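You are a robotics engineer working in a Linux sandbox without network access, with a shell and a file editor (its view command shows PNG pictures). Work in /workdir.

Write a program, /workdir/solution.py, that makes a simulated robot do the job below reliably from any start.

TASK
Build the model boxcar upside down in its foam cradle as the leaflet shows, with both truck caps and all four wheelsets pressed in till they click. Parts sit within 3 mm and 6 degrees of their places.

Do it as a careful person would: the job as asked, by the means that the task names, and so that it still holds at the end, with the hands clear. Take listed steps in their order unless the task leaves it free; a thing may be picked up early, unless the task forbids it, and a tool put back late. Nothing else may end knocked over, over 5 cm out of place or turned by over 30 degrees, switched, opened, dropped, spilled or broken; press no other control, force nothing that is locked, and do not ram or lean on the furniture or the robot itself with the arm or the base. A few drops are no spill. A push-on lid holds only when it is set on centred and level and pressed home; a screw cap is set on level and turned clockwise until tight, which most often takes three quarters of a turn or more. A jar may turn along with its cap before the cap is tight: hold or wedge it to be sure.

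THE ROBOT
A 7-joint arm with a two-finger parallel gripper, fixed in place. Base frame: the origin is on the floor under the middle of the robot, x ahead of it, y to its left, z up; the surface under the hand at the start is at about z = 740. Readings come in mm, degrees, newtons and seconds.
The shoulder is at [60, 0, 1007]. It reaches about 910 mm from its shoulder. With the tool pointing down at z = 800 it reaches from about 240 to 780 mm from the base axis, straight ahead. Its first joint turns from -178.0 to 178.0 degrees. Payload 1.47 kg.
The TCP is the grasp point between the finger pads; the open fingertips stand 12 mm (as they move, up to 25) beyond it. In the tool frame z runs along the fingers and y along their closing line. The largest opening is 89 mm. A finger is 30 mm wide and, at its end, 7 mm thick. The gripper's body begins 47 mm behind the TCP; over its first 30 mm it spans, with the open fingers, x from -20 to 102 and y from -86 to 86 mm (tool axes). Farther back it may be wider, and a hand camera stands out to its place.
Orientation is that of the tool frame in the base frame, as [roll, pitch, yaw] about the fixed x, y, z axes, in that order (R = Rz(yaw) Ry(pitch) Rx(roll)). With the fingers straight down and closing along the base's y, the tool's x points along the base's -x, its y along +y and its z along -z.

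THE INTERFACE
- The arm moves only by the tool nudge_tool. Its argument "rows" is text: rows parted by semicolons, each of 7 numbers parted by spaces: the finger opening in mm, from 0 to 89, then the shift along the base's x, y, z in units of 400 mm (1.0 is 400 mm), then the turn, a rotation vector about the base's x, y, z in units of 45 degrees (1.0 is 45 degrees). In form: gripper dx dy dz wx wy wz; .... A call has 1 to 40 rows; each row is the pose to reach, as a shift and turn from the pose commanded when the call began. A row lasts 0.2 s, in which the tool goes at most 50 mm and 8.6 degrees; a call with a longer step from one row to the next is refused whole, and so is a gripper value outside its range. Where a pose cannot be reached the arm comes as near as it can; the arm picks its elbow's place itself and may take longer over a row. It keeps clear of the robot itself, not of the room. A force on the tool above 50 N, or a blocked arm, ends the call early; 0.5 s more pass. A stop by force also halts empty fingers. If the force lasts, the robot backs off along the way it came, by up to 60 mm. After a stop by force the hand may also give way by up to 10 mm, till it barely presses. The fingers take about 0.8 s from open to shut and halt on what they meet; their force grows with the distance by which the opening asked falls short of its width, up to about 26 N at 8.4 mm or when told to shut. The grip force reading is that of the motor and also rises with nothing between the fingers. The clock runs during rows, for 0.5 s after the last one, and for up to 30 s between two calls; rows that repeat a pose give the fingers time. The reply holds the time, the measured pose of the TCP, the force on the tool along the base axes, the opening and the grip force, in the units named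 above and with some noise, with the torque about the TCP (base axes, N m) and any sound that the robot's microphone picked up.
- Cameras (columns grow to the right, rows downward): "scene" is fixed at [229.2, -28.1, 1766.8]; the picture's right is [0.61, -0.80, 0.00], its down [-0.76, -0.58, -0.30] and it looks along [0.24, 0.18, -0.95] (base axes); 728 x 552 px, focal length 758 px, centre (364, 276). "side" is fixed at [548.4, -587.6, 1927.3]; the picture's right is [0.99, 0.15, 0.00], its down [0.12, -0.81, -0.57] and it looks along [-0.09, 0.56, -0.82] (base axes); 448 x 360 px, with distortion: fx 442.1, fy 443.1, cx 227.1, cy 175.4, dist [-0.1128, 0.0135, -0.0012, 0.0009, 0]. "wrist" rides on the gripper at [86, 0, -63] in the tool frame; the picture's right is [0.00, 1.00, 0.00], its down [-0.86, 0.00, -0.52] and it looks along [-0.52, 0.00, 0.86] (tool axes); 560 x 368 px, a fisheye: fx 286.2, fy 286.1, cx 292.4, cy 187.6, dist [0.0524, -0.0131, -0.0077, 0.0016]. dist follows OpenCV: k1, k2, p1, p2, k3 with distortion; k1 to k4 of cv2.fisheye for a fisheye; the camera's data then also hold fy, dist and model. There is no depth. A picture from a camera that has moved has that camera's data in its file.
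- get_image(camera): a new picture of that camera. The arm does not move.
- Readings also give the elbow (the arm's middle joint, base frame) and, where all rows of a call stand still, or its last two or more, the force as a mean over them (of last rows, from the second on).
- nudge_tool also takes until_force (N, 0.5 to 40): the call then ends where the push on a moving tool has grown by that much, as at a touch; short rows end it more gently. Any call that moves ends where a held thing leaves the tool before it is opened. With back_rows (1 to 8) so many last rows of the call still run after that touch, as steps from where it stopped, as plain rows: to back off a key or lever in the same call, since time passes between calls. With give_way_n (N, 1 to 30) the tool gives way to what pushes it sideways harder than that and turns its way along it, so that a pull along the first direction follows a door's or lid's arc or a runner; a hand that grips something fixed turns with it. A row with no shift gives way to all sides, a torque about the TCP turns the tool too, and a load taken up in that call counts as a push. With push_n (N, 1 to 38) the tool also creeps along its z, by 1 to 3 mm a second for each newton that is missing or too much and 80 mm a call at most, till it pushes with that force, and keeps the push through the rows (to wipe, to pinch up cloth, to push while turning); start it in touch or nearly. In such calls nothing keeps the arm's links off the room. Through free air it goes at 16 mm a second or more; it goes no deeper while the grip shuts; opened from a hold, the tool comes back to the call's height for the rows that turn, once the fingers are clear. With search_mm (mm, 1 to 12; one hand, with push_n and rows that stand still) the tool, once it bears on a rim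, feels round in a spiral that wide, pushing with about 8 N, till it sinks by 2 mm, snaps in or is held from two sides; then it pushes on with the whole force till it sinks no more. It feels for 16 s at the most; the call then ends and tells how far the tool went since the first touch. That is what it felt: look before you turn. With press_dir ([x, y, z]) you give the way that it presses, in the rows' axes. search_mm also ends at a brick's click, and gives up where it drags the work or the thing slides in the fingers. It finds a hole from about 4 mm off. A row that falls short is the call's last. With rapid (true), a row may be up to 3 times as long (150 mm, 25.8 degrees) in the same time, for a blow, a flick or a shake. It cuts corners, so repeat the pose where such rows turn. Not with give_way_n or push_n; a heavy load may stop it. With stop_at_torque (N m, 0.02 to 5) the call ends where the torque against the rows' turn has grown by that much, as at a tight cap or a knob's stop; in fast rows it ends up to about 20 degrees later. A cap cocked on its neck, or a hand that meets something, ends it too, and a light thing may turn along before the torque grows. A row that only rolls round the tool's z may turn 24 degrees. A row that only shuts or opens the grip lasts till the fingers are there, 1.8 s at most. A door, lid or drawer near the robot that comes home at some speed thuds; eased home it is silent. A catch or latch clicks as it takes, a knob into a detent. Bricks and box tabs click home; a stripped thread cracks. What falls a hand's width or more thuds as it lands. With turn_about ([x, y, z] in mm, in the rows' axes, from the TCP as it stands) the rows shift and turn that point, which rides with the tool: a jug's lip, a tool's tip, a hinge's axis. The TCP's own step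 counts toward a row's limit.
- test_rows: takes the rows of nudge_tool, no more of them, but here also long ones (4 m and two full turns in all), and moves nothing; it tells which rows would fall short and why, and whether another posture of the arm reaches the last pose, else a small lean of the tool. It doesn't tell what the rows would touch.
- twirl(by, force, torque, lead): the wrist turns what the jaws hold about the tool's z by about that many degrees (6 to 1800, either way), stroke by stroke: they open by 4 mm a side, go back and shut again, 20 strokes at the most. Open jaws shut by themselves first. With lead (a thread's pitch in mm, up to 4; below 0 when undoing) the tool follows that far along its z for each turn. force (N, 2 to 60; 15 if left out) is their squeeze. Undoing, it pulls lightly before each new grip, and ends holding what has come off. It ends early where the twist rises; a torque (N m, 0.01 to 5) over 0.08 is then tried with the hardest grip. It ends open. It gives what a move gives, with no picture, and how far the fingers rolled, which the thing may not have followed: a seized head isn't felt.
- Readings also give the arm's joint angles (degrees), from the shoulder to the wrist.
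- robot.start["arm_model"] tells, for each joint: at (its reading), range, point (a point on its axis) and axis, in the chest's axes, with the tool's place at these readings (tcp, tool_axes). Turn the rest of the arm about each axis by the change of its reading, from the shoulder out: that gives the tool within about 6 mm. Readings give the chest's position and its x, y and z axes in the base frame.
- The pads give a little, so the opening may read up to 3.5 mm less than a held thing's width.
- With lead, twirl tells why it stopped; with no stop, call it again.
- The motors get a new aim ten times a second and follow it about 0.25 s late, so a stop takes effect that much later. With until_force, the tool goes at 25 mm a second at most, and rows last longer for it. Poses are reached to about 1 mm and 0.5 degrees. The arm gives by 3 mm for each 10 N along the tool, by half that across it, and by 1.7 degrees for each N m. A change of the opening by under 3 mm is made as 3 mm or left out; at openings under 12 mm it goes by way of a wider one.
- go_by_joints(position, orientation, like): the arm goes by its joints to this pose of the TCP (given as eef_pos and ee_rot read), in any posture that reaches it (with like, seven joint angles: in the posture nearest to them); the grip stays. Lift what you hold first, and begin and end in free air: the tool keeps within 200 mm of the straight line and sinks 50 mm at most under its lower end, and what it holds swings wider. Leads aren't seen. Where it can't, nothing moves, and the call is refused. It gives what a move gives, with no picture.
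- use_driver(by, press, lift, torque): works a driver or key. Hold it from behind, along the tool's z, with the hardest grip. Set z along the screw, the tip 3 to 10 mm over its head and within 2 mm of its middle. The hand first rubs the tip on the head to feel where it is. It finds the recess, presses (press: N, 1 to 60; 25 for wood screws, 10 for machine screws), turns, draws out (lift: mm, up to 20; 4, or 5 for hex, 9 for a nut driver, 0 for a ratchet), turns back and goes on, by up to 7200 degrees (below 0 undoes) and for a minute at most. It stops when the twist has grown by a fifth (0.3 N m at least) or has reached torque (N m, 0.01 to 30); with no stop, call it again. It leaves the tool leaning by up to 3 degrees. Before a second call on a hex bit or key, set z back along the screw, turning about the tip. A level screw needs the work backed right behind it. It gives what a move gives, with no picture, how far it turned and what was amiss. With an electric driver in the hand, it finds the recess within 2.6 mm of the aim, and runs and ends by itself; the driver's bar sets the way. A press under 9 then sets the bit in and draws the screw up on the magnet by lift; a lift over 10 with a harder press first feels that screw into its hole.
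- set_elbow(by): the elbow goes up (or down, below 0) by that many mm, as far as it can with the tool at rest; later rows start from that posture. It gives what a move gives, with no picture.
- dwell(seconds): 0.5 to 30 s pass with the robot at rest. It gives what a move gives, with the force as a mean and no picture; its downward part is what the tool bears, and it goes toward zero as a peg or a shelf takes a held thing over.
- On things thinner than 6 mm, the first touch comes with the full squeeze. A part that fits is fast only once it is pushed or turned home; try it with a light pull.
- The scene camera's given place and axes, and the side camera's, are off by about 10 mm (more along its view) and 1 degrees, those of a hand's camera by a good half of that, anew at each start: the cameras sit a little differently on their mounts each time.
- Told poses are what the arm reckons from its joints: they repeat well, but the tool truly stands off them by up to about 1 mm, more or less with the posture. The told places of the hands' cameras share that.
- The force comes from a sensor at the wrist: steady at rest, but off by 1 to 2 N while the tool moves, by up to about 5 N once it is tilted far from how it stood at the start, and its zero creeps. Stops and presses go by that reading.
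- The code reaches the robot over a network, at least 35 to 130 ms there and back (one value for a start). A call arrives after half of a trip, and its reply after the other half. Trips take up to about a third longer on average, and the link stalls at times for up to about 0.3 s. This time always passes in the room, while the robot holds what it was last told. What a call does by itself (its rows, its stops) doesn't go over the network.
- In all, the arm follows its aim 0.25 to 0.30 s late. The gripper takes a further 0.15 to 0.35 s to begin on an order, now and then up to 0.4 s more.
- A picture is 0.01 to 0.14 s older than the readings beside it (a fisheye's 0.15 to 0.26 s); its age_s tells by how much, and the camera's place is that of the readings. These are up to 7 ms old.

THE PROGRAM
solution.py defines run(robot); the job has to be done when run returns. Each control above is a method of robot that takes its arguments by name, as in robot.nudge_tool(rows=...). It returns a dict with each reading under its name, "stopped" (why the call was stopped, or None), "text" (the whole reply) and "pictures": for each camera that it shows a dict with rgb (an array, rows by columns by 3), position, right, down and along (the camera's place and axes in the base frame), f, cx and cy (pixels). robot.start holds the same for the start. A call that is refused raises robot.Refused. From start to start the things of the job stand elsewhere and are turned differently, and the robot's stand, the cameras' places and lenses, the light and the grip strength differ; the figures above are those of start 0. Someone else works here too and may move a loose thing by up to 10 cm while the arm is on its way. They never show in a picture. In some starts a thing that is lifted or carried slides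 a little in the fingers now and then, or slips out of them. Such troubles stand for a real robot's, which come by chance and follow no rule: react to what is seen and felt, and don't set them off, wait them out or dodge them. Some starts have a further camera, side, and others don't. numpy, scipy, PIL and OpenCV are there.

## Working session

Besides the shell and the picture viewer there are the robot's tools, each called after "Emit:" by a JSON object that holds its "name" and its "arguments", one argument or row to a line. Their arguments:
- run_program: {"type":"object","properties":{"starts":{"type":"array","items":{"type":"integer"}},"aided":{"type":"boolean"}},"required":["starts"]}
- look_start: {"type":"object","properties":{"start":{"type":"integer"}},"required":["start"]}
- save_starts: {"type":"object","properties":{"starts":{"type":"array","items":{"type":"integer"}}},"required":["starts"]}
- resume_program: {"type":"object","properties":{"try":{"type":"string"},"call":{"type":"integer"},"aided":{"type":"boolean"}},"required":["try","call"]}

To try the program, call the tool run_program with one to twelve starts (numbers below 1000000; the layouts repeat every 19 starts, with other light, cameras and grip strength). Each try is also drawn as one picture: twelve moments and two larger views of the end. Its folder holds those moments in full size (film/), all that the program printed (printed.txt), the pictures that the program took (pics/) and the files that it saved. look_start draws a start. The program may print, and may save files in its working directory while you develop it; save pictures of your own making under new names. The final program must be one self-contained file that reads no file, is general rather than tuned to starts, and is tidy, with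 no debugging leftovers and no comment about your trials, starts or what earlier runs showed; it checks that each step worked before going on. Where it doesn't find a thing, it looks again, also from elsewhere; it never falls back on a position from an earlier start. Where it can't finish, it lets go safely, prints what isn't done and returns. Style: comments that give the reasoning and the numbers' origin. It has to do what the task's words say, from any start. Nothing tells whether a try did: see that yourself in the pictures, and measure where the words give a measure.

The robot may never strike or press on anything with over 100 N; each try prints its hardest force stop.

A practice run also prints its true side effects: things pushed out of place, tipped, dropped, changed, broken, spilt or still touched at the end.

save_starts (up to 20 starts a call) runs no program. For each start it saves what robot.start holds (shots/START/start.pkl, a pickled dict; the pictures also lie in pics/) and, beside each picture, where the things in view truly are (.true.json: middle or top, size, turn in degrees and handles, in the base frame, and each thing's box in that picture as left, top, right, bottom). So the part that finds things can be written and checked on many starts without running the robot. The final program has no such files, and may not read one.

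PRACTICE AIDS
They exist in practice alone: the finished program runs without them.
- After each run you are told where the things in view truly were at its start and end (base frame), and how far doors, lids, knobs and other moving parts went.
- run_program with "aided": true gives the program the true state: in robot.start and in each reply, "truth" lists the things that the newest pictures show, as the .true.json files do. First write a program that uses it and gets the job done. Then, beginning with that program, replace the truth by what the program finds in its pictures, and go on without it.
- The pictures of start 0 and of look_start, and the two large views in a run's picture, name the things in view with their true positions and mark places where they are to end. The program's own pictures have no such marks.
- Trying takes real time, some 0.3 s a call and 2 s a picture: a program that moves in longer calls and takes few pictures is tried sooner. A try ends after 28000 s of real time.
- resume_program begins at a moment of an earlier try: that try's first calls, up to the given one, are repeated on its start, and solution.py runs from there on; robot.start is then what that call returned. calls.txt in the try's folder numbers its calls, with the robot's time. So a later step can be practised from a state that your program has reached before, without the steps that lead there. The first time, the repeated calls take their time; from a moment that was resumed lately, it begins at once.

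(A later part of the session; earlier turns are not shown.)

View /workdir/v/b.png

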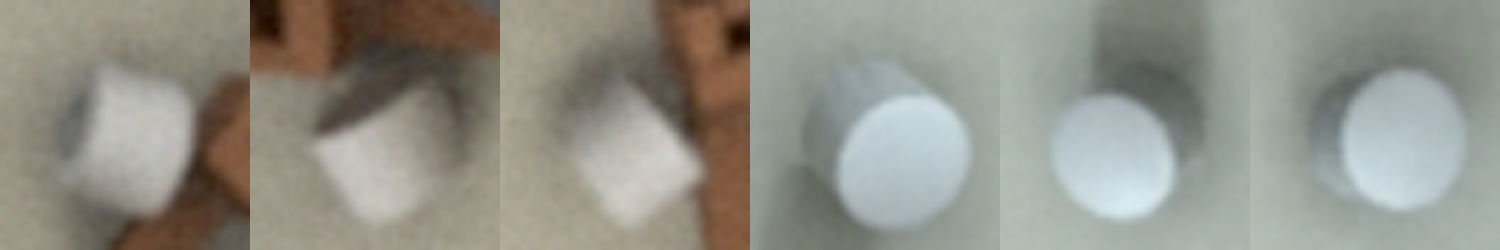

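```bash
cd /workdir && ls && wc -l src/*.py && cat mk.sh && cat src/y5.py src/z_log.py
```

```text
__pycache__
_lib.py
cal0.pkl
cases.py
det.pkl
dev.py
drops.py
g.pkl
lay.py
m1.py
m2.py
m3.py
m4.py
m5.py
m6.py
m7.py
map.py
mk.sh
mont.py
pics
runs
shots
solution.py
src
start0
state.py
t_body.py
t_det.py
t_det2.py
t_det3.py
t_escape.py
t_grasp.py
t_hand.py
t_leaf.py
t_leaf2.py
t_leaf3.py
t_leaf4.py
t_plan.py
t_stray.py
t_table.py
truth.py
v
    97 src/a_geom.py
   148 src/b_shape.py
   133 src/c_parts.py
   217 src/d_fit.py
   118 src/e_room.py
   107 src/f_arm.py
   207 src/g_pilot.py
   276 src/h_find.py
   118 src/i_grasp.py
   153 src/i_stray.py
    84 src/j_survey.py
   398 src/k_build.py
    28 src/x1.py
    38 src/x2.py
    41 src/x3.py
    31 src/xbase.py
    28 src/y1.py
    26 src/y2.py
    45 src/y3.py
    20 src/y4.py
    13 src/y5.py
     9 src/y6.py
    56 src/y7.py
    10 src/y_state.py
    28 src/z_log.py
  2429 total
#!/bin/bash
# usage: mk.sh main...   builds solution.py from the modules
cd /workdir
cat src/[a-k]_*.py $(for m in "$@"; do echo src/$m.py; done) > solution.py && python -m py_compile solution.py && wc -l solution.py
def run(robot):
    arm = Arm(robot)
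    pilot, found = locate_body(arm)
    survey(pilot, found)
    bench = pilot.bench
    NOTE['body'] = bench.body; NOTE['mount'] = arm.mount.T; NOTE['told'] = arm.told_mount; NOTE['leaflet'] = bench.leaflet
    dbg('things', [(t.kind.name[:7], round(t.score, 2)) for t in bench.things], bench.leaflet is not None)
    snap(pilot)
    b = Builder(pilot)
    try:
        b.build()
    except Trouble as e:
        print('TROUBLE', e, len(b.unfinished()))


# ---- development only
import pickle, time, traceback
NOTE = {}; _LOG = []
np.set_printoptions(precision=2, suppress=True, linewidth=200, legacy='1.25')
class Logged:
    def __init__(self, robot):
        self.robot, self.start, self.Refused, self.log = robot, robot.start, robot.Refused, []
    def __getattr__(self, name):
        def call(**kw):
            r = getattr(self.robot, name)(**kw)
            self.log.append((name, kw, r))
            return r
        return call
_out = open('dev.txt', 'w')
def dbg(*a):
    print(len(_LOG[0].log), *a, file=_out); _out.flush()
_run = run
def run(robot):
    r = Logged(robot); _LOG.append(r); t = time.process_time()
    try:
        _run(r)
    finally:
        print('cpu', round(time.process_time() - t), 'calls', len(r.log), 'pics', sum(n == 'get_image' for n, _, _ in r.log))
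        pickle.dump(dict(start=r.start, log=r.log, note=NOTE), open('log.pkl', 'wb'))
def snap(pilot):
    NOTE.setdefault('states', []).append((len(pilot.arm.robot.log), [(t.kind.name, t.T, t.score, t.fitted) for t in pilot.bench.things]))
```

```bash
cd /workdir && cat src/a_geom.py src/b_shape.py src/c_parts.py
```

```text
import copy
import functools
import itertools
import re

import cv2
import numpy as np
from scipy.spatial import ConvexHull
from scipy.spatial.transform import Rotation


# ---------------------------------------------------------------- poses
# A pose is a 4 x 4 matrix, in mm. Angles are in degrees.

UP = np.array([0.0, 0.0, 1.0])


def pose(place=(0, 0, 0), turn=None):
    T = np.eye(4)
    T[:3, 3] = place
    if turn is not None:
        T[:3, :3] = turn
    return T


def spin(axis, degrees):
    return Rotation.from_euler(axis, degrees, degrees=True).as_matrix()


def flat(x=0.0, y=0.0, z=0.0, yaw=0.0):
    return pose((x, y, z), spin("z", yaw))


def inv(T):
    return pose(-T[:3, :3].T @ T[:3, 3], T[:3, :3].T)


def apply(T, points):
    return np.asarray(points, float) @ T[:3, :3].T + T[:3, 3]


def shifted(T, by):
    return pose(T[:3, 3] + by, T[:3, :3])


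def twist(six):
    """The pose for a shift and a rotation vector."""
    return pose(six[:3], Rotation.from_rotvec(six[3:], degrees=True).as_matrix())


def twists(sixes):
    T = np.tile(np.eye(4), (len(sixes), 1, 1))
    T[:, :3, :3], T[:, :3, 3] = Rotation.from_rotvec(sixes[:, 3:], degrees=True).as_matrix(), sixes[:, :3]
    return T


def untwist(T):
    return np.r_[T[:3, 3], Rotation.from_matrix(T[:3, :3]).as_rotvec(degrees=True)]


def yaw_of(T):
    return np.degrees(np.arctan2(T[1, 0], T[0, 0]))


def lean_of(T):
    """The angle between a pose's z axis and the vertical."""
    return np.degrees(np.arccos(np.clip(T[2, 2], -1, 1)))


def wrap(angle, period=360.0):
    return (angle + period / 2) % period - period / 2


def norm(v):
    return np.linalg.norm(v, axis=-1)


def unit(v):
    return v / np.maximum(norm(v), 1e-9)[..., None]


def cross(a, b):
    return np.array([a[1] * b[2] - a[2] * b[1], a[2] * b[0] - a[0] * b[2], a[0] * b[1] - a[1] * b[0]])


def tipping(start, end, about=np.zeros(3)):
    """The least turn about a point that takes one direction to another."""
    axis = cross(start, end)
    turn = Rotation.from_rotvec(unit(axis) * np.arctan2(norm(axis), start @ end)).as_matrix()
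    return pose(about - turn @ about, turn)


def downward(heading):
    """The tool's axes with the fingers straight down and the camera towards this heading."""
    return spin("z", heading) @ np.diag([1.0, -1.0, -1.0])


# ---------------------------------------------------------------- shapes

class Solid:
    """Outlines (the first is the outer one, the rest are holes), extruded along an axis.

    An outline is a circle (a, b, radius) or an anticlockwise list of corners, in the two
    other axes. With marked_ends, the ends count as edges also where they meet another solid.
    """

    SKIN = 0.04  # edge points stand off by this much, so that a solid doesn't hide its own edges

    def __init__(self, outlines, axis, lo, hi, marked_ends=False):
        self.outlines, self.lo, self.hi = outlines, min(lo, hi), max(lo, hi)
        self.marked_ends = marked_ends
        self.axes = np.eye(3)[[k for k in range(3) if k != axis] + [axis]]
        loops = []
        for k, outline in enumerate(outlines):
            if np.ndim(outline) == 1:
                t = np.linspace(0, 2 * np.pi, 24, endpoint=False)
                radius = outline[2] / (np.cos(np.pi / 24) if k else 1)
                outline = np.c_[np.cos(t), np.sin(t)] * radius + outline[:2]
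            loops.append(np.array(outline, float))
        self.tails = np.vstack(loops)
        self.sides = np.vstack([np.roll(loop, -1, 0) - loop for loop in loops])
        self.corners = np.array([np.r_[c, h] for c in loops[0] for h in (lo, hi)]) @ self.axes

    def covers(self, q):
        """Which plane points lie within the outlines (even-odd rule)."""
        t = (q[:, 1:] - self.tails[:, 1]) / np.where(self.sides[:, 1] == 0, 1e-12, self.sides[:, 1])
        crossed = (t >= 0) & (t < 1) & (q[:, :1] < self.tails[:, 0] + t * self.sides[:, 0])
        return crossed.sum(1) % 2 == 1

    def contains(self, points):
        q = points @ self.axes.T
        return (q[:, 2] > self.lo) & (q[:, 2] < self.hi) & self.covers(q[:, :2] + 1e-7)

    def hides(self, points, eye):
        """For which points the line of sight from the eye passes through this solid."""
        p = points @ self.axes.T
        d = self.axes @ eye - p
        d[d == 0] = 1e-9
        t0 = (np.r_[self.tails.min(0), self.lo] - p) / d
        t1 = (np.r_[self.tails.max(0), self.hi] - p) / d
        enter = np.maximum(np.minimum(t0, t1).max(1), 0)
        leave = np.minimum(np.maximum(t0, t1).min(1), 1)
        hit = leave > enter
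        if hit.any():
            q = (p + d * enter[:, None])[hit, :2] + 1e-7
            run = (d * (leave - enter)[:, None])[hit, :2]
            gap = self.tails - q[:, None]
            det = run[:, :1] * self.sides[:, 1] - run[:, 1:] * self.sides[:, 0]
            det[det == 0] = 1e-12
            s = (gap[..., 0] * self.sides[:, 1] - gap[..., 1] * self.sides[:, 0]) / det
            t = (gap[..., 0] * run[:, 1:] - gap[..., 1] * run[:, :1]) / det
            cuts = ((s > 0) & (s < 1) & (t >= 0) & (t <= 1)).any(1)
            hit[hit] = cuts | self.covers(q + run / 2)
        return hit

    def heights(self, spacing):
        n = max(1, int((self.hi - self.lo) / spacing + 0.37))
        return self.lo + (self.hi - self.lo) * (np.arange(n) + 0.5) / n

    def edges(self, spacing):
        """Rows of (point, direction, normal of one face, normal of the other) along the edges."""
        rows = []
        for k, outline in enumerate(self.outlines):
            sign = -1 if k else 1
            if np.ndim(outline) == 1:
                n = max(16, int(2 * np.pi * outline[2] / spacing))
                t = (np.arange(n) + 0.5) * 2 * np.pi / n
                rim = [(outline[:2] + outline[2] * o, sign * o) for o in np.c_[np.cos(t), np.sin(t)]]
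            else:
                corners = np.array(outline, float)
                sides = np.roll(corners, -1, 0) - corners
                outs = sign * unit(sides[:, ::-1] * [1, -1])
                rim = []
                for corner, side, out, before in zip(corners, sides, outs, np.roll(outs, 1, 0)):
                    n = int(norm(side) / spacing + 0.37)
                    rim += [(corner + side * (i + 0.5) / n, out) for i in range(n)]
                    if before @ side < -0.3 * norm(side):
                        rows += [(np.r_[corner, h], UP, np.r_[before, 0], np.r_[out, 0])
                                 for h in self.heights(spacing)]
            for (q, out), (h, way) in itertools.product(rim, ((self.lo, -1), (self.hi, 1))):
                if self.marked_ends:
                    h -= way * 3 * self.SKIN
                rows.append((np.r_[q, h], np.r_[-out[1], out[0], 0], np.r_[out, 0], way * UP))
        return np.array(rows) @ self.axes

    def flanks(self, eye, spacing):
        """Rows as from edges, along the two lines where a round solid turns away from the eye."""
        outline = self.outlines[0]
        if np.ndim(outline) != 1:
            return np.zeros((0, 4, 3))
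        to_eye = (self.axes @ eye)[:2] - outline[:2]
        if norm(to_eye) < 1.5 * outline[2]:
            return np.zeros((0, 4, 3))
        rows = []
        for way in (-1, 1):
            t = np.arctan2(to_eye[1], to_eye[0]) + way * np.arccos(outline[2] / norm(to_eye))
            out, round_ = np.array([np.cos(t), np.sin(t), 0]), np.array([-np.sin(t), np.cos(t), 0])
            rows += [(np.r_[outline[:2], h] + outline[2] * out, UP, out + 0.1 * round_, out - 0.1 * round_)
                     for h in self.heights(spacing)]
        return np.array(rows) @ self.axes


def box(x0, x1, y0, y1, z0, z1):
    (x0, x1), (y0, y1) = sorted((x0, x1)), sorted((y0, y1))
    return Solid([[(x0, y0), (x1, y0), (x1, y1), (x0, y1)]], 2, z0, z1)


def oblong(x, y):
    return [(-x, -y), (x, -y), (x, y), (-x, y)]


class Shape:
    """A rigid thing made of solids. The blanks only hide things: they have no edges to be matched."""

    def __init__(self, solids, spacing=1.2, blanks=()):
        self.solids, self.spacing, self.blanks = solids, spacing, list(blanks)
        self.corners = np.vstack([s.corners for s in solids + self.blanks])
        kept = [np.zeros((0, 4, 3))]
        for solid in solids:
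            rows = solid.edges(spacing)
            seam = np.zeros(len(rows), bool)
            for other, (a, b) in itertools.product(solids + self.blanks, ((2, 3), (3, 2))):
                if other is not solid:
                    seam |= other.contains(rows[:, 0] + Solid.SKIN * (2 * rows[:, a] - rows[:, b]))
            kept.append(rows[~seam])
        self.rows = np.vstack(kept)

    def hides(self, points, eye):
        hidden = np.zeros(len(points), bool)
        for solid in self.solids + self.blanks:
            hidden |= solid.hides(points, eye)
        return hidden

    def all_edges(self, eye):
        return np.vstack([self.rows] + [s.flanks(eye, self.spacing) for s in self.solids])

    def seen_edges(self, eye):
        """The edge rows in sight of the eye, and which of them are outline rather than crease."""
        rows = self.all_edges(eye)
        facing = np.einsum("nkj,nj->nk", rows[:, 2:], eye - rows[:, 0]) > 0
        seen = facing.any(1)
        seen[seen] = ~self.hides(rows[seen, 0] + Solid.SKIN * (rows[seen, 2] + rows[seen, 3]), eye)
        return rows[seen], ~facing[seen].all(1), np.flatnonzero(seen)


# ---------------------------------------------------------------- the kit
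# All sizes are in mm and were measured by fitting these shapes to close-up pictures. A part's
# frame has z up as the part is to be fitted, with the origin on its underside (a wheelset: its axle).

POST, PIN = 80.0, 30.0      # the tall posts and the short pins, from the body's middle
POST_HEIGHT = 19.0
BODY_HEIGHT = 64.0          # the body's upper face over the table
PLATE, RING, BOLSTER = 3.7, 3.3, 5.0  # thicknesses of what is stacked on a post
SLOT, AXLE = 18.0, 11.0     # a seated axle, in its truck's frame
SIDES = (-1, 1)
RANDOM = np.random.default_rng(0)


def mirrored(half):
    return half + [(-a, b) for a, b in half[::-1]]


BODY = Shape([box(-114, 114, -28, 28, -36, 0)]
             + [Solid([(s * POST, 0, 3.5)], 2, 0, POST_HEIGHT - 0.4) for s in SIDES]
             + [Solid([(s * PIN, 0, 2.5)], 2, 0, 5) for s in SIDES],
             spacing=1.5, blanks=[box(-122, 122, -36, 36, -BODY_HEIGHT, -35.99)])

SIDE_FRAME = mirrored([(12.2, 0), (25, 5), (24.5, 16), (21.2, 16), (20.1, 14.4), (20.1, 9.7),
                       (16.1, 9.7), (16.1, 14.4), (15, 16)])

KNUCKLE = [(34.4, -6), (41.5, -6), (41.5, -3.7), (39.2, -3.7), (39.2, 2.1), (43.3, 2.1), (43.3, -1.9),
           (46, -1.9), (46, 6), (34.4, 6)]


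class Grip:
    """A place on a part where the pads can take it: the hand's turns there, and the part's width.

    The fingertips go down to the point's z, or to the floor at the lowest; the faces reach up to top.
    An exact grip allows of no tilt and no shift.
    """

    def __init__(self, point, floor, top, width, turns=(0, 180), exact=False):
        self.point, self.floor, self.top, self.width = np.array(point, float), floor, top, width
        self.turns, self.exact = turns, exact


class Kind:
    """A kind of part: how many there are, its shape, its period of symmetry about z, its grips.

    It is fitted with the first of these grips. The rolls are the turns about y that leave it as it was.
    """

    def __init__(self, name, count, shape, period, grips, rolls=(0,)):
        self.name, self.count, self.shape, self.period, self.grips = name, count, shape, period, grips
        self.low, self.high = shape.corners.min(0), shape.corners.max(0)
        self.middle = (self.low + self.high) / 2
        self.rolls = np.array([pose(self.middle, spin("y", roll)) @ pose(-self.middle) for roll in rolls])

    def bulk(self):
        return np.prod((self.high - self.low)[:2])

    def righted(self, T):
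        """Of the poses that look the same as this one, the most upright."""
        return min(T @ self.rolls, key=lean_of)

    def hull(self):
        """The centre of mass, and the normals of the convex hull's faces over their distances from it."""
        points = RANDOM.uniform(self.low, self.high, (20000, 3))
        centre = points[np.any([solid.contains(points) for solid in self.shape.solids], axis=0)].mean(0)
        faces = ConvexHull(self.shape.corners - centre).equations
        return centre, faces[:, :3] / -faces[:, 3:]

    def rest(self, down):
        """Which of its directions ends up down, if it is let go with this one down.

        It tips onto the face that lies under its centre of mass, again and again.
        """
        faces = self.hull[1]
        for _ in range(6):
            down = faces[(down @ faces.T).argmax(-1)]
        return unit(down)


WEIGHT = Kind(
    "steel weight", 1,
    Shape([Solid([oblong(43, 11), (PIN, 0, 3), (-PIN, 0, 3)], 2, 0, 9)]), 180,
    [Grip((x, 0, 2), 0.5, 9, 22) for x in (0, -25, 25)], rolls=(0, 180))
UNDERFRAME = Kind(
    "underframe", 1,
    Shape([Solid([oblong(113.7, 23), (POST, 0, 4), (-POST, 0, 4)], 2, 0, PLATE), box(-48.2, 48.2, -15, 15, PLATE, 13)]
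          + [box(a * 104.7, a * 113.7, b * 4.6, b * 7.5, PLATE, 7) for a in SIDES for b in SIDES], spacing=1.5), 180,
    [Grip((x, 0, 6), 4.3, 13, 30) for x in (0, -28, 28)])
COUPLER = Kind(
    "coupler", 2,
    Shape([Solid([(0, 0, 8.5), (0, 0, 3.9)], 2, 0, RING), box(7, 34.4, -4, 4, 0, RING),
           Solid([KNUCKLE], 2, 0, 10)], spacing=0.8), 360,
    # The knuckle is three times as tall as the ring. The pads end just short of the underframe's ribs.
    [Grip((50.5, 0, 0.8), 0.5, 10, 12, (180,), exact=True), Grip((38, 0, 1), 0.5, 10, 12),
     Grip((0, 0, 0.5), 0.5, RING, 17), Grip((18.75, 0, 0.5), 0.5, RING, 54.5, (90, 270))])
TRUCK = Kind(
    "truck frame", 2,
    Shape([Solid([oblong(7, 20), (0, 0, 4)], 2, 0, BOLSTER)]
          + [Solid([SIDE_FRAME], 1, s * 20, s * 24) for s in SIDES], spacing=0.8), 180,
    [Grip((0, 0, 5), 0.5, 16, 48), Grip((0, 0, 0.8), 0.5, BOLSTER, 14, (90, 270))]
    + [Grip((0, s * 22, 7), 6, 16, 4) for s in SIDES])
CAP = Kind(
    "truck cap", 2,
    Shape([Solid([(0, 0, 7), (0, 0, 3.7)], 2, 0, 10.7)], spacing=0.8, blanks=[Solid([(0, 0, 5)], 2, 7, 10.7)]), 0,
    [Grip((0, 0, 3), 0.5, 10.7, 14, range(0, 360, 15))])
WHEELSET = Kind(
    "wheelset", 4,
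    Shape([Solid([(0, 0, 2.25)], 1, -14.75, 14.75, marked_ends=True)]
          + [Solid([(0, 0, radius)], 1, s * a, s * b) for s in SIDES
             for radius, a, b in ((10.5, 14.75, 15.75), (9.5, 15.75, 18.7), (1.4, 18.7, 25))], spacing=0.8), 180,
    [Grip((0, 0, 3.3), 3.3, 9.5, 37.4)] + [Grip((0, s * 8, -7), -10, 1, 21, (90, 270)) for s in SIDES],
    rolls=range(0, 360, 2))
HOLDER = Kind("wheelset holder", 1, Shape([box(-88, 88, -26, 26, 0, 7)], spacing=2), 180, [])
KINDS = (UNDERFRAME, TRUCK, WEIGHT, COUPLER, WHEELSET, CAP, HOLDER)


def tip_length(opening):
    """How far the fingertips stand beyond the TCP: they swing on 55 mm links (checked by touch)."""
    return np.sqrt(55.0**2 - (opening / 2 - 9.0) ** 2) - 29.8


# A finger's outline from its tip up: (from, to, thickness behind the pad's face).
FINGER = ((0, 18, 7), (18, 38, 14), (38, 54, 22), (52, 80, 42))


@functools.lru_cache(None)
def finger_screen(opening):
    """What the fingers hide from the hand's camera, a millimetre too large all round."""
    tip, y = tip_length(opening), opening / 2
    return Shape([], blanks=[box(-16.5, 16.5, s * (y - 0.5), s * (y + thick + 1), tip - top, tip - foot + 1)
                             for s in SIDES for foot, top, thick in FINGER])
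```

```bash
cd /workdir && cat src/d_fit.py src/e_room.py src/f_arm.py
```

```text
# ---------------------------------------------------------------- fitting shapes to pictures

class Guess:
    """A pose to be fitted, with the spread of what is known beforehand (mm and degrees, own axes)."""

    def __init__(self, T, spread):
        self.T, self.prior, self.spread = T.copy(), T.copy(), np.array(spread, float)


def told_pose(picture):
    axes = np.c_[picture["right"], picture["down"], picture["along"]]
    return pose(picture["position"], Rotation.from_matrix(axes).as_matrix())


class View:
    """A picture with its lens, the tool's pose and the opening of the fingers at that moment."""

    def __init__(self, picture, tool, mount, opening=None):
        self.rgb = np.asarray(picture["rgb"], np.float32)[..., :3]
        self.focal = np.array([picture["f"], picture.get("fy", picture["f"])])
        self.centre = np.array([picture["cx"], picture["cy"]])
        self.fisheye = picture.get("model") == "fisheye"
        self.dist = np.array(picture.get("dist", np.zeros(5)), float)
        self.tool, self.mount, self.opening = tool, mount, opening
        self.slack = Guess(np.eye(4), [1e-4] * 6)
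        # The root evens out the grain. Differences of hue count double: they have a third of the grain.
        tones = cv2.GaussianBlur(np.sqrt(self.rgb + 8) * 16, (0, 0), 0.5)
        self.tones = 2 * tones - tones.mean(-1, keepdims=True)

    def tensor(self):
        """The structure tensor: the local means of gx gx, gx gy and gy gy, over all colours."""
        gx, gy = (cv2.Sobel(self.tones, -1, *order) / 8 for order in ((1, 0), (0, 1)))
        return cv2.GaussianBlur(np.dstack([(a * b).sum(-1) for a, b in ((gx, gx), (gx, gy), (gy, gy))]), (0, 0), 1)

    def camera(self):
        return self.tool @ self.slack.T @ self.mount.T

    def project(self, points):
        """Pixels for points in the camera's frame."""
        x, z, k = points[..., :2], points[..., 2:], self.dist
        if self.fisheye:
            t = np.arctan2(norm(x)[..., None], z)
            q = unit(x) * t * (1 + k[0] * t**2 + k[1] * t**4 + k[2] * t**6 + k[3] * t**8)
        else:
            q = x / np.maximum(z, 1e-3)
            r2 = np.minimum(norm(q)[..., None] ** 2, 2.0)
            q = q * (1 + k[0] * r2 + k[1] * r2**2 + k[4] * r2**3)
        return q * self.focal + self.centre

    def pixels(self, points):
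        """Pixels for points in the base frame."""
        return self.project(apply(inv(self.camera()), points))

    def framed(self, uv, margin=3):
        height, width = self.rgb.shape[:2]
        inside = (uv >= margin).all(-1) & (uv <= np.array([width, height]) - 1 - margin).all(-1)
        # The fisheye's corners are black from about 1.05 focal lengths out.
        return inside & (norm((uv - self.centre) / self.focal) < 1.0)


def sample(image, uv):
    """Bilinear samples of a picture at an array of pixels."""
    x = np.clip(uv[..., 0], 0, image.shape[1] - 1.001)
    y = np.clip(uv[..., 1], 0, image.shape[0] - 1.001)
    i, j = y.astype(int), x.astype(int)
    a, b = (y - i)[..., None], (x - j)[..., None]
    return ((image[i, j] * (1 - b) + image[i, j + 1] * b) * (1 - a)
            + (image[i + 1, j] * (1 - b) + image[i + 1, j + 1] * b) * a)


def sharpness(tensor, normals, grain):
    """How much of the change in the picture runs along these normals, 0 to 1; little if it is faint."""
    (xx, xy, yy), (x, y) = np.moveaxis(tensor, -1, 0), np.moveaxis(normals, -1, 0)
    return (xx * x * x + 2 * xy * x * y + yy * y * y) / (xx + yy + grain)


class Sighting:
    """One shape in one view. Its guess is in the tool's frame if it is held, else in the base frame.

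    The screens are other sightings in that view which may stand in front of it.
    """

    def __init__(self, view, shape, guess, held=False, screens=()):
        self.view, self.shape, self.guess, self.held, self.screens = view, shape, guess, held, list(screens)

    def in_camera(self):
        camera = self.view.mount.T if self.held else self.view.camera()
        return inv(camera) @ self.guess.T

    def outline(self):
        """Finds the edge points in sight, their pixels, and the outward normals in the picture."""
        view, T = self.view, self.in_camera()
        rows, outer, self.index = self.shape.seen_edges(inv(T)[:3, 3])
        points = apply(T, rows[:, 0])
        uv = view.project(points)
        seen = view.framed(uv) & (points[:, 2] > 10)
        screens = [(s.shape, s.in_camera()) for s in self.screens]
        if view.opening is not None:
            screens.append((finger_screen(round(view.opening)), inv(view.mount.T)))
        for shape, S in screens:
            seen[seen] = ~shape.hides(apply(inv(S), points[seen]), inv(S)[:3, 3])
        rows, points, self.uv = rows[seen], points[seen], uv[seen]
        self.points, self.outer, self.index = rows[:, 0], outer[seen], self.index[seen]
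        along = view.project(points + 0.1 * rows[:, 1] @ T[:3, :3].T) - self.uv
        outward = view.project(points + 0.1 * (rows[:, 2] + rows[:, 3]) @ T[:3, :3].T) - self.uv
        self.normals = unit(along[:, ::-1] * [1, -1])
        self.normals *= np.where((self.normals * outward).sum(1) < 0, -1, 1)[:, None]
        # Points that crowd on one pixel (far or foreshortened edges) share a single vote.
        self.share = np.minimum(1.0, norm(along) * 10 * self.shape.spacing / 2)
        return self

    def contrast(self, steps):
        """The change of colour per pixel across each edge point, at these distances from it."""
        uv = self.uv[:, None] + self.normals[:, None] * steps[:, None]
        across = self.normals[:, None] * 0.5
        along = across[..., ::-1] * [2, -2]
        change = sum(sample(self.view.tones, uv + k * along + across)
                     - sample(self.view.tones, uv + k * along - across) for k in (-1, 0, 1))
        return norm(change) / 3

    def match(self, reach):
        """Pairs each edge point with the likeliest edge in the picture within so many pixels."""
        self.outline()
        steps = np.arange(-np.ceil(reach) - 1, np.ceil(reach) + 1.1, 0.5)
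        c = self.contrast(steps)
        peaks = (c[:, 1:-1] >= c[:, :-2]) & (c[:, 1:-1] > c[:, 2:])
        k = 1 + np.argmax(peaks * np.sqrt(c[:, 1:-1]) * np.exp(-(steps[1:-1] / reach) ** 2), axis=1)
        i = np.arange(len(k))
        before, peak, after = c[i, k - 1], c[i, k], c[i, k + 1]
        self.gaps = steps[k] + 0.25 * np.clip((after - before) / (2 * peak - before - after + 1e-6), -1, 1)
        self.targets = self.uv + self.normals * self.gaps[:, None]
        # Grain and soft shadows change by up to 3 levels a pixel, true edges by 6 and more.
        self.strength = peaks.any(1) * peak**4 / (peak**4 + 5.0**4)
        self.weights = self.strength * self.share * np.where(self.outer, 1.0, 0.3)

    def equations(self, scale):
        """The residuals, their robust weights, and their slopes by each guess that they depend on."""
        view, T = self.view, self.in_camera()
        points = apply(T, self.points)
        uv = view.project(points)
        residuals = ((self.targets - uv) * self.normals).sum(1)
        slope = np.stack([((view.project(points + 0.01 * e) - uv) * self.normals).sum(1) * 100
                          for e in np.eye(3)], axis=1)

        def by_twist(frame):
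            g = slope @ frame[:3, :3]
            return np.c_[g, np.radians(np.cross(apply(inv(frame), points), g))]

        slopes = {self.guess: by_twist(T), view.mount: -by_twist(np.eye(4))}
        if not self.held:
            slopes[view.slack] = -by_twist(inv(view.mount.T))
        return residuals, self.weights / (1 + (residuals / scale) ** 2) ** 2, slopes

    def leads(self, moves):
        """Poses, of those that these moves lead to, that put the most of the shape on edges; best first."""
        if not len(self.outline().points):
            return
        start, moves = self.guess.T, np.array(moves)
        every = len(self.points) // 200 + 1
        points = np.c_[self.points, np.ones(len(self.points))][::every]
        uv = self.view.project(np.einsum("nij,mj->nmi", (self.in_camera() @ moves)[:, :3], points))
        tensor = cv2.remap(self.view.tensor, uv.astype(np.float32), None, cv2.INTER_LINEAR)
        scores = sharpness(tensor, self.normals[::every], 20) ** 2 @ self.share[::every]
        while scores.max() > 0:
            best = scores.argmax()
            yield start @ moves[best]
            scores[norm(uv - uv[best]).max(1) < 5] = 0

    def hunt(self, moves, tries=3):
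        """Fits the guess from where it is and from the best leads, and keeps the likeliest outcome."""
        guess, start, results = self.guess, self.guess.T, []
        for T in [start, *itertools.islice(self.leads(moves), tries)]:
            guess.T = guess.prior = T
            fit([self], [guess], (3, 2, 1.5))
            results.append((self.evidence() - 2 * min(norm((guess.T - start)[:3, 3]), 2), guess.T))
        guess.T = guess.prior = max(results, key=lambda result: result[0])[1]

    def swivel(self):
        """Turns the guess about its z to where the shape lies best on the edges."""
        self.guess.T = self.guess.prior = next(self.leads([flat(yaw=yaw) for yaw in range(-25, 26)]), self.guess.T)

    def evidence(self):
        """A vote for each edge point that lies on an edge of its own direction, and some off for the others."""
        self.match(1.5)
        aligned = sharpness(sample(self.view.tensor, self.targets), self.normals, 4)
        return self.share @ (self.strength * aligned * np.exp(-self.gaps**2) - 0.25)

    def agreement(self):
        """The share of the outline that lies within about a pixel of an edge in the picture."""
        self.match(1.5)
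        votes = self.share * self.outer
        return (votes * self.strength * np.exp(-self.gaps**2 / 2)).sum() / max(votes.sum(), 8.0)


def fit(sightings, guesses, reaches=(5, 3, 2, 1.5, 1.5)):
    """Moves the guesses till the shapes lie on their edges: Gauss-Newton with a shrinking search."""
    at = {g: slice(6 * k, 6 * k + 6) for k, g in enumerate(guesses)}
    for reach in reaches:
        for sighting in sightings:
            sighting.match(reach)
        for _ in range(3):
            H = np.diag(np.concatenate([g.spread**-2.0 for g in guesses]))
            b = H @ np.concatenate([untwist(inv(g.T) @ g.prior) for g in guesses])
            for sighting in sightings:
                residuals, weights, slopes = sighting.equations(0.8 * reach)
                slopes = {g: J for g, J in slopes.items() if g in at}
                for g, J in slopes.items():
                    b[at[g]] += J.T @ (weights * residuals)
                    for h, K in slopes.items():
                        H[at[g], at[h]] += J.T @ (K * weights[:, None])
            step = np.linalg.solve(H, b)
            for g in guesses:
                g.T = g.T @ twist(step[at[g]])
    return np.sqrt(np.diag(np.linalg.inv(H))).reshape(-1, 6)


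# ---------------------------------------------------------------- clearance
# A block is a box in space, as four rows: its middle and its three half edges.

def block(x0, x1, y0, y1, z0, z1):
    low, high = np.array([x0, y0, z0], float), np.array([x1, y1, z1], float)
    return np.vstack([(low + high) / 2, np.diag(abs(high - low) / 2)])


def placed(T, blocks):
    moved = np.reshape(blocks, (-1, 4, 3)) @ T[:3, :3].T
    moved[:, 0] += T[:3, 3]
    return moved


def bounds(solid):
    return block(*np.c_[solid.corners.min(0), solid.corners.max(0)].ravel())


@functools.lru_cache(None)
def blocks_of(shape):
    return np.array([bounds(solid) for solid in shape.solids])


def parting(a, b, axes):
    """The widest gap between blocks a and b along any of these axes; below 0 where they overlap."""
    def along(rows):
        return abs(axes @ np.swapaxes(rows, -1, -2)).sum(-1)

    gaps = along(a[..., :1, :] - b[..., :1, :]) - along(a[..., 1:, :]) - along(b[..., 1:, :])
    return np.where(norm(axes) > 0.5, gaps, -np.inf).max(-1)


def clearance(moving, standing, enough=25.0):
    """The least gap between two sets of blocks, by the separating axis test."""
    near = parting(moving[:, None], standing[None], unit(standing[None, :, 1:])) < enough
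    if not near.any():
        return enough
    a, b = (blocks[k] for blocks, k in zip((moving, standing), np.nonzero(near)))
    A, B = unit(a[:, 1:]), unit(b[:, 1:])
    across = np.cross(A[:, :, None], B[:, None]).reshape(-1, 9, 3)
    across = unit(across) * (norm(across) > 1e-3)[..., None]
    return min(enough, parting(a, b, np.concatenate([A, B, across], axis=1)).min())


@functools.lru_cache(256)
def finger_blocks(opening):
    tip, y = tip_length(opening), opening / 2
    return np.array([block(-15, 15, s * y, s * (y + thick), tip - top, tip - foot)
                     for s in SIDES for foot, top, thick in FINGER])


SHOULDER = np.array([60.0, 0.0, 1007.0])


class Posture:
    """How the arm stands, with its elbow up, for a pose of the tool. The sizes are the arm model's."""

    UPPER_ARM, FOREARM = 297.7, 351.2  # from axis to axis
    # The palm, the camera, the last joint and the wrist's bend; measured from afar, with 4 mm to spare.
    HAND = np.array([block(-24, 24, -58, 58, -77, -45), block(-44, 44, -61, 61, -150, -77),
                     block(0, 105, -24, 24, -100, -45), block(-52, 52, -52, 52, -300, -150)])
    WRIST = block(-50, 70, -55, 55, -50, 55)
    LINK = block(-48, 48, -108, 55, -330, 48)  # the forearm bows out to the right

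    def __init__(self, tool):
        self.tool, along = tool, tool[:3, 2]
        # The wrist bends about an axis 247 mm up the tool and 76 mm off it, towards the forearm.
        centre = foot = tool[:3, 3] - 247 * along
        for _ in range(4):
            ray = centre - SHOULDER
            span, outward = norm(ray), unit(ray * [1, 1, 0])
            cosine = (self.FOREARM**2 + span**2 - self.UPPER_ARM**2) / (2 * self.FOREARM * span)
            # The forearm's axis runs 12.75 degrees steeper than the line from the elbow to the wrist.
            slope = np.arccos(min(cosine, 1)) + np.radians(12.75) - np.arcsin(ray[2] / span)
            forearm = outward * np.cos(slope) - UP * np.sin(slope)
            offset = unit(forearm - along * (forearm @ along))
            centre = foot - 76 * offset
        self.centre, self.outward, self.forearm, self.offset = centre, outward, forearm, offset
        self.left = cross(offset, along)
        self.wind = np.degrees(np.arctan2(-offset @ tool[:3, 1], offset @ tool[:3, 0]))  # the last joint
        # The arm spans 649 mm when straight. A wrist that is nearly straight or rolled over may flip,
        # which would swing the forearm about.
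        self.sound = (150 < span < 636 and forearm @ along < np.cos(np.radians(15))
                      and self.left @ cross(UP, outward) > 0)

    def blocks(self, opening):
        wrist = pose(self.centre, np.c_[self.offset, self.left, -self.tool[:3, 2]])
        link = pose(self.centre, np.c_[cross(self.left, self.forearm), self.left, self.forearm])
        return np.vstack([placed(self.tool, np.vstack([finger_blocks(opening), self.HAND])),
                          placed(wrist, self.WRIST), placed(link, self.LINK)])


# The cradle is fixed to the bench, so the furniture is known once the body has been found. The
# bench's frame lies on the table under the body's middle, with x along the body to the right and
# y towards the wall. Each block has about 5 mm to spare.
TABLE_LOW, TABLE_HIGH = np.array([-395.0, -214.0]), np.array([430.0, 207.0])
CRADLE = np.array([block(-126, 126, -40, 40, 0, 29), block(-115, 115, -29, 29, 0, BODY_HEIGHT)]
                  + [block(s * POST - 4, s * POST + 4, -4, 4, 0, BODY_HEIGHT + POST_HEIGHT) for s in SIDES])
FURNITURE = np.array([
    block(-900, 1200, 202, 400, -700, 1200),  # wall
    block(-900, -410, -215, 400, -700, 1200),  # shelving on the left
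    block(429, 700, -43, 2, 0, 90), block(429, 700, 28, 75, 0, 118),  # bridge piers on the right
    block(440, 700, -120, -70, 0, 66), block(478, 700, -214, -120, 0, 90),  # abutment, signal
    block(490, 1200, -70, 207, 0, 330)])  # the next kit with its leaflet
TABLE_TOP = block(-410, 1200, -214, 207, -60, -3)  # sunk by 3 mm, as fingertips may come right down

# The leaflet leans back by 18 degrees. Its frame lies on the middle of its foot, with z up the sheet.
LEAFLET_LEAN = pose(turn=spin("x", -18))
LEAFLET_WIDTH, LEAFLET_HEIGHT = 420.0, 305.0


def leaflet_blocks(foot, spare=4.0):
    """The sheet, and its prop behind it as four steps."""
    x = LEAFLET_WIDTH / 2 + spare
    prop = [block(-x, x, 23 * k + 25, 140, 0, 72 * k + 72) for k in range(4)]
    return np.vstack([placed(foot @ LEAFLET_LEAN, block(-x, x, -3, 30, 0, LEAFLET_HEIGHT + 4)), placed(foot, prop)])


# ---------------------------------------------------------------- the arm

class Trouble(Exception):
    """A step did not work; the text says why."""


def swing_and_heading(tool):
    """Splits the tool's turn into a heading, followed by a swing (a rotation vector) off the plumb."""
    axis = np.cross(-UP, tool[:3, 2])
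    swing = unit(axis) * np.arctan2(norm(axis), -tool[2, 2])
    return swing, yaw_of(Rotation.from_rotvec(-swing).as_matrix() @ tool[:3, :3])


def stride(start, end, step, wound=None):
    """Poses from start (left out) to end, turning the way that keeps the last joint in its range."""
    (swing0, heading0), (swing1, heading1) = swing_and_heading(start), swing_and_heading(end)
    wind0, wind1 = Posture(start).wind, Posture(end).wind
    if wound is not None:
        wind0 = wound + wrap(wind0 - wound)
    # Heading and wind add up to the arm's bearing, which changes by less than half a turn.
    turn = wrap(heading1 + wind1 - heading0 - wind0) + wind0 - wind1
    if abs(wrap(heading1 - heading0)) < 8:
        turn = wrap(heading1 - heading0)
    degrees = np.hypot(turn, np.degrees(norm(swing1 - swing0)))
    count = int(max(1, np.ceil(norm(end[:3, 3] - start[:3, 3]) / step), np.ceil(degrees / 7)))
    return [pose(start[:3, 3] + t * (end - start)[:3, 3],
                 Rotation.from_rotvec(swing0 + t * (swing1 - swing0)).as_matrix() @ downward(heading0 + t * turn))
            for t in np.arange(1, count + 1) / count]


class Arm:
    """Moves in absolute poses. The robot's rows count from the pose last commanded, the aim."""

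    def __init__(self, robot):
        self.robot, self.heard = robot, []
        self.note(robot.start)
        self.aim, self.opening = self.tool, min(89.0, self.width)
        self.told_mount = inv(self.tool) @ told_pose(robot.start["pictures"]["wrist"])
        self.mount = Guess(self.told_mount, [8, 8, 8, 0.6, 0.6, 0.6])

    def note(self, reply):
        self.tool = pose(reply["eef_pos"], Rotation.from_euler("xyz", reply["ee_rot"], degrees=True).as_matrix())
        self.width, self.stopped = reply["width"], reply["stopped"]
        self.wound, self.elbow = reply["joint angles"][6], np.array(reply["elbow"])
        self.heard += re.findall("snap|click|pop", str(reply.get("heard")))

    def rows(self, poses):
        rows, last = [], np.zeros(3)
        for T in poses:
            turn = Rotation.from_matrix(T[:3, :3] @ self.aim[:3, :3].T).as_rotvec(degrees=True)
            # Past half a turn the rotation vector has to run on, not flip over.
            last = min(turn, turn - 360 * unit(turn), key=lambda vector: norm(vector - last))
            values = (self.opening, *(T[:3, 3] - self.aim[:3, 3]) / 400, *last / 45)
            rows.append(" ".join(f"{value:.6f}" for value in values))
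        return "; ".join(rows)

    def can_follow(self, poses):
        every = len(poses) // 40 + 1
        return "would fall short" not in self.robot.test_rows(rows=self.rows(poses[::-every][::-1]))["text"]

    def follow(self, poses, **options):
        """Runs through the poses, a row each, and tells whether nothing ended that early."""
        for k in range(0, len(poses), 36):
            some = poses[k:k + 36]
            self.note(self.robot.nudge_tool(rows=self.rows(some), **options))
            start, self.aim = self.aim, some[-1]
            miss = untwist(inv(self.aim) @ self.tool)
            if "on the row's line" in str(self.stopped):
                # Such moves are straight, and the aim stays on their line, as far along as the tool got.
                way = unit((self.aim - start)[:3, 3])
                self.aim = shifted(self.aim, way * (way @ (self.tool - self.aim)[:3, 3]))
                return False
            if self.stopped or norm(miss[:3]) > 4 or norm(miss[3:]) > 3:
                self.aim = self.tool
                return False
        return True

    def go(self, goal, step=30, rest=1, **options):
        return self.follow(stride(self.aim, goal, step, self.wound) + [goal] * rest, **options)

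    def rise(self, height, step=15):
        return self.go(shifted(self.aim, height * UP), step)

    def feel(self, shift, force, step=1.0):
        """Shifts by this much at most, and tells whether it met that force on the way."""
        self.go(shifted(self.aim, shift), step, rest=0, until_force=force)
        return bool(self.stopped)

    def push(self, force, **options):
        """Pushes along the fingers with this force. The aim sinks meanwhile, by the arm's give."""
        self.note(self.robot.nudge_tool(rows=self.rows([self.aim] * 4), push_n=force, **options))

    def ease_off(self, height):
        """Rises from a push, and takes the aim afresh from where the arm then is."""
        self.note(self.robot.nudge_tool(rows=self.rows([shifted(self.aim, k * UP) for k in np.linspace(2, height, 8)]
                                                       + [shifted(self.aim, height * UP)] * 2)))
        self.aim = self.tool

    def jaws(self, opening):
        self.opening = float(np.clip(opening, 0, 89))
        return self.follow([self.aim] * 3)

    def look(self):
        picture = self.robot.get_image(camera="wrist")["pictures"]["wrist"]
        return View(picture, told_pose(picture) @ inv(self.told_mount), self.mount, self.width)
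```

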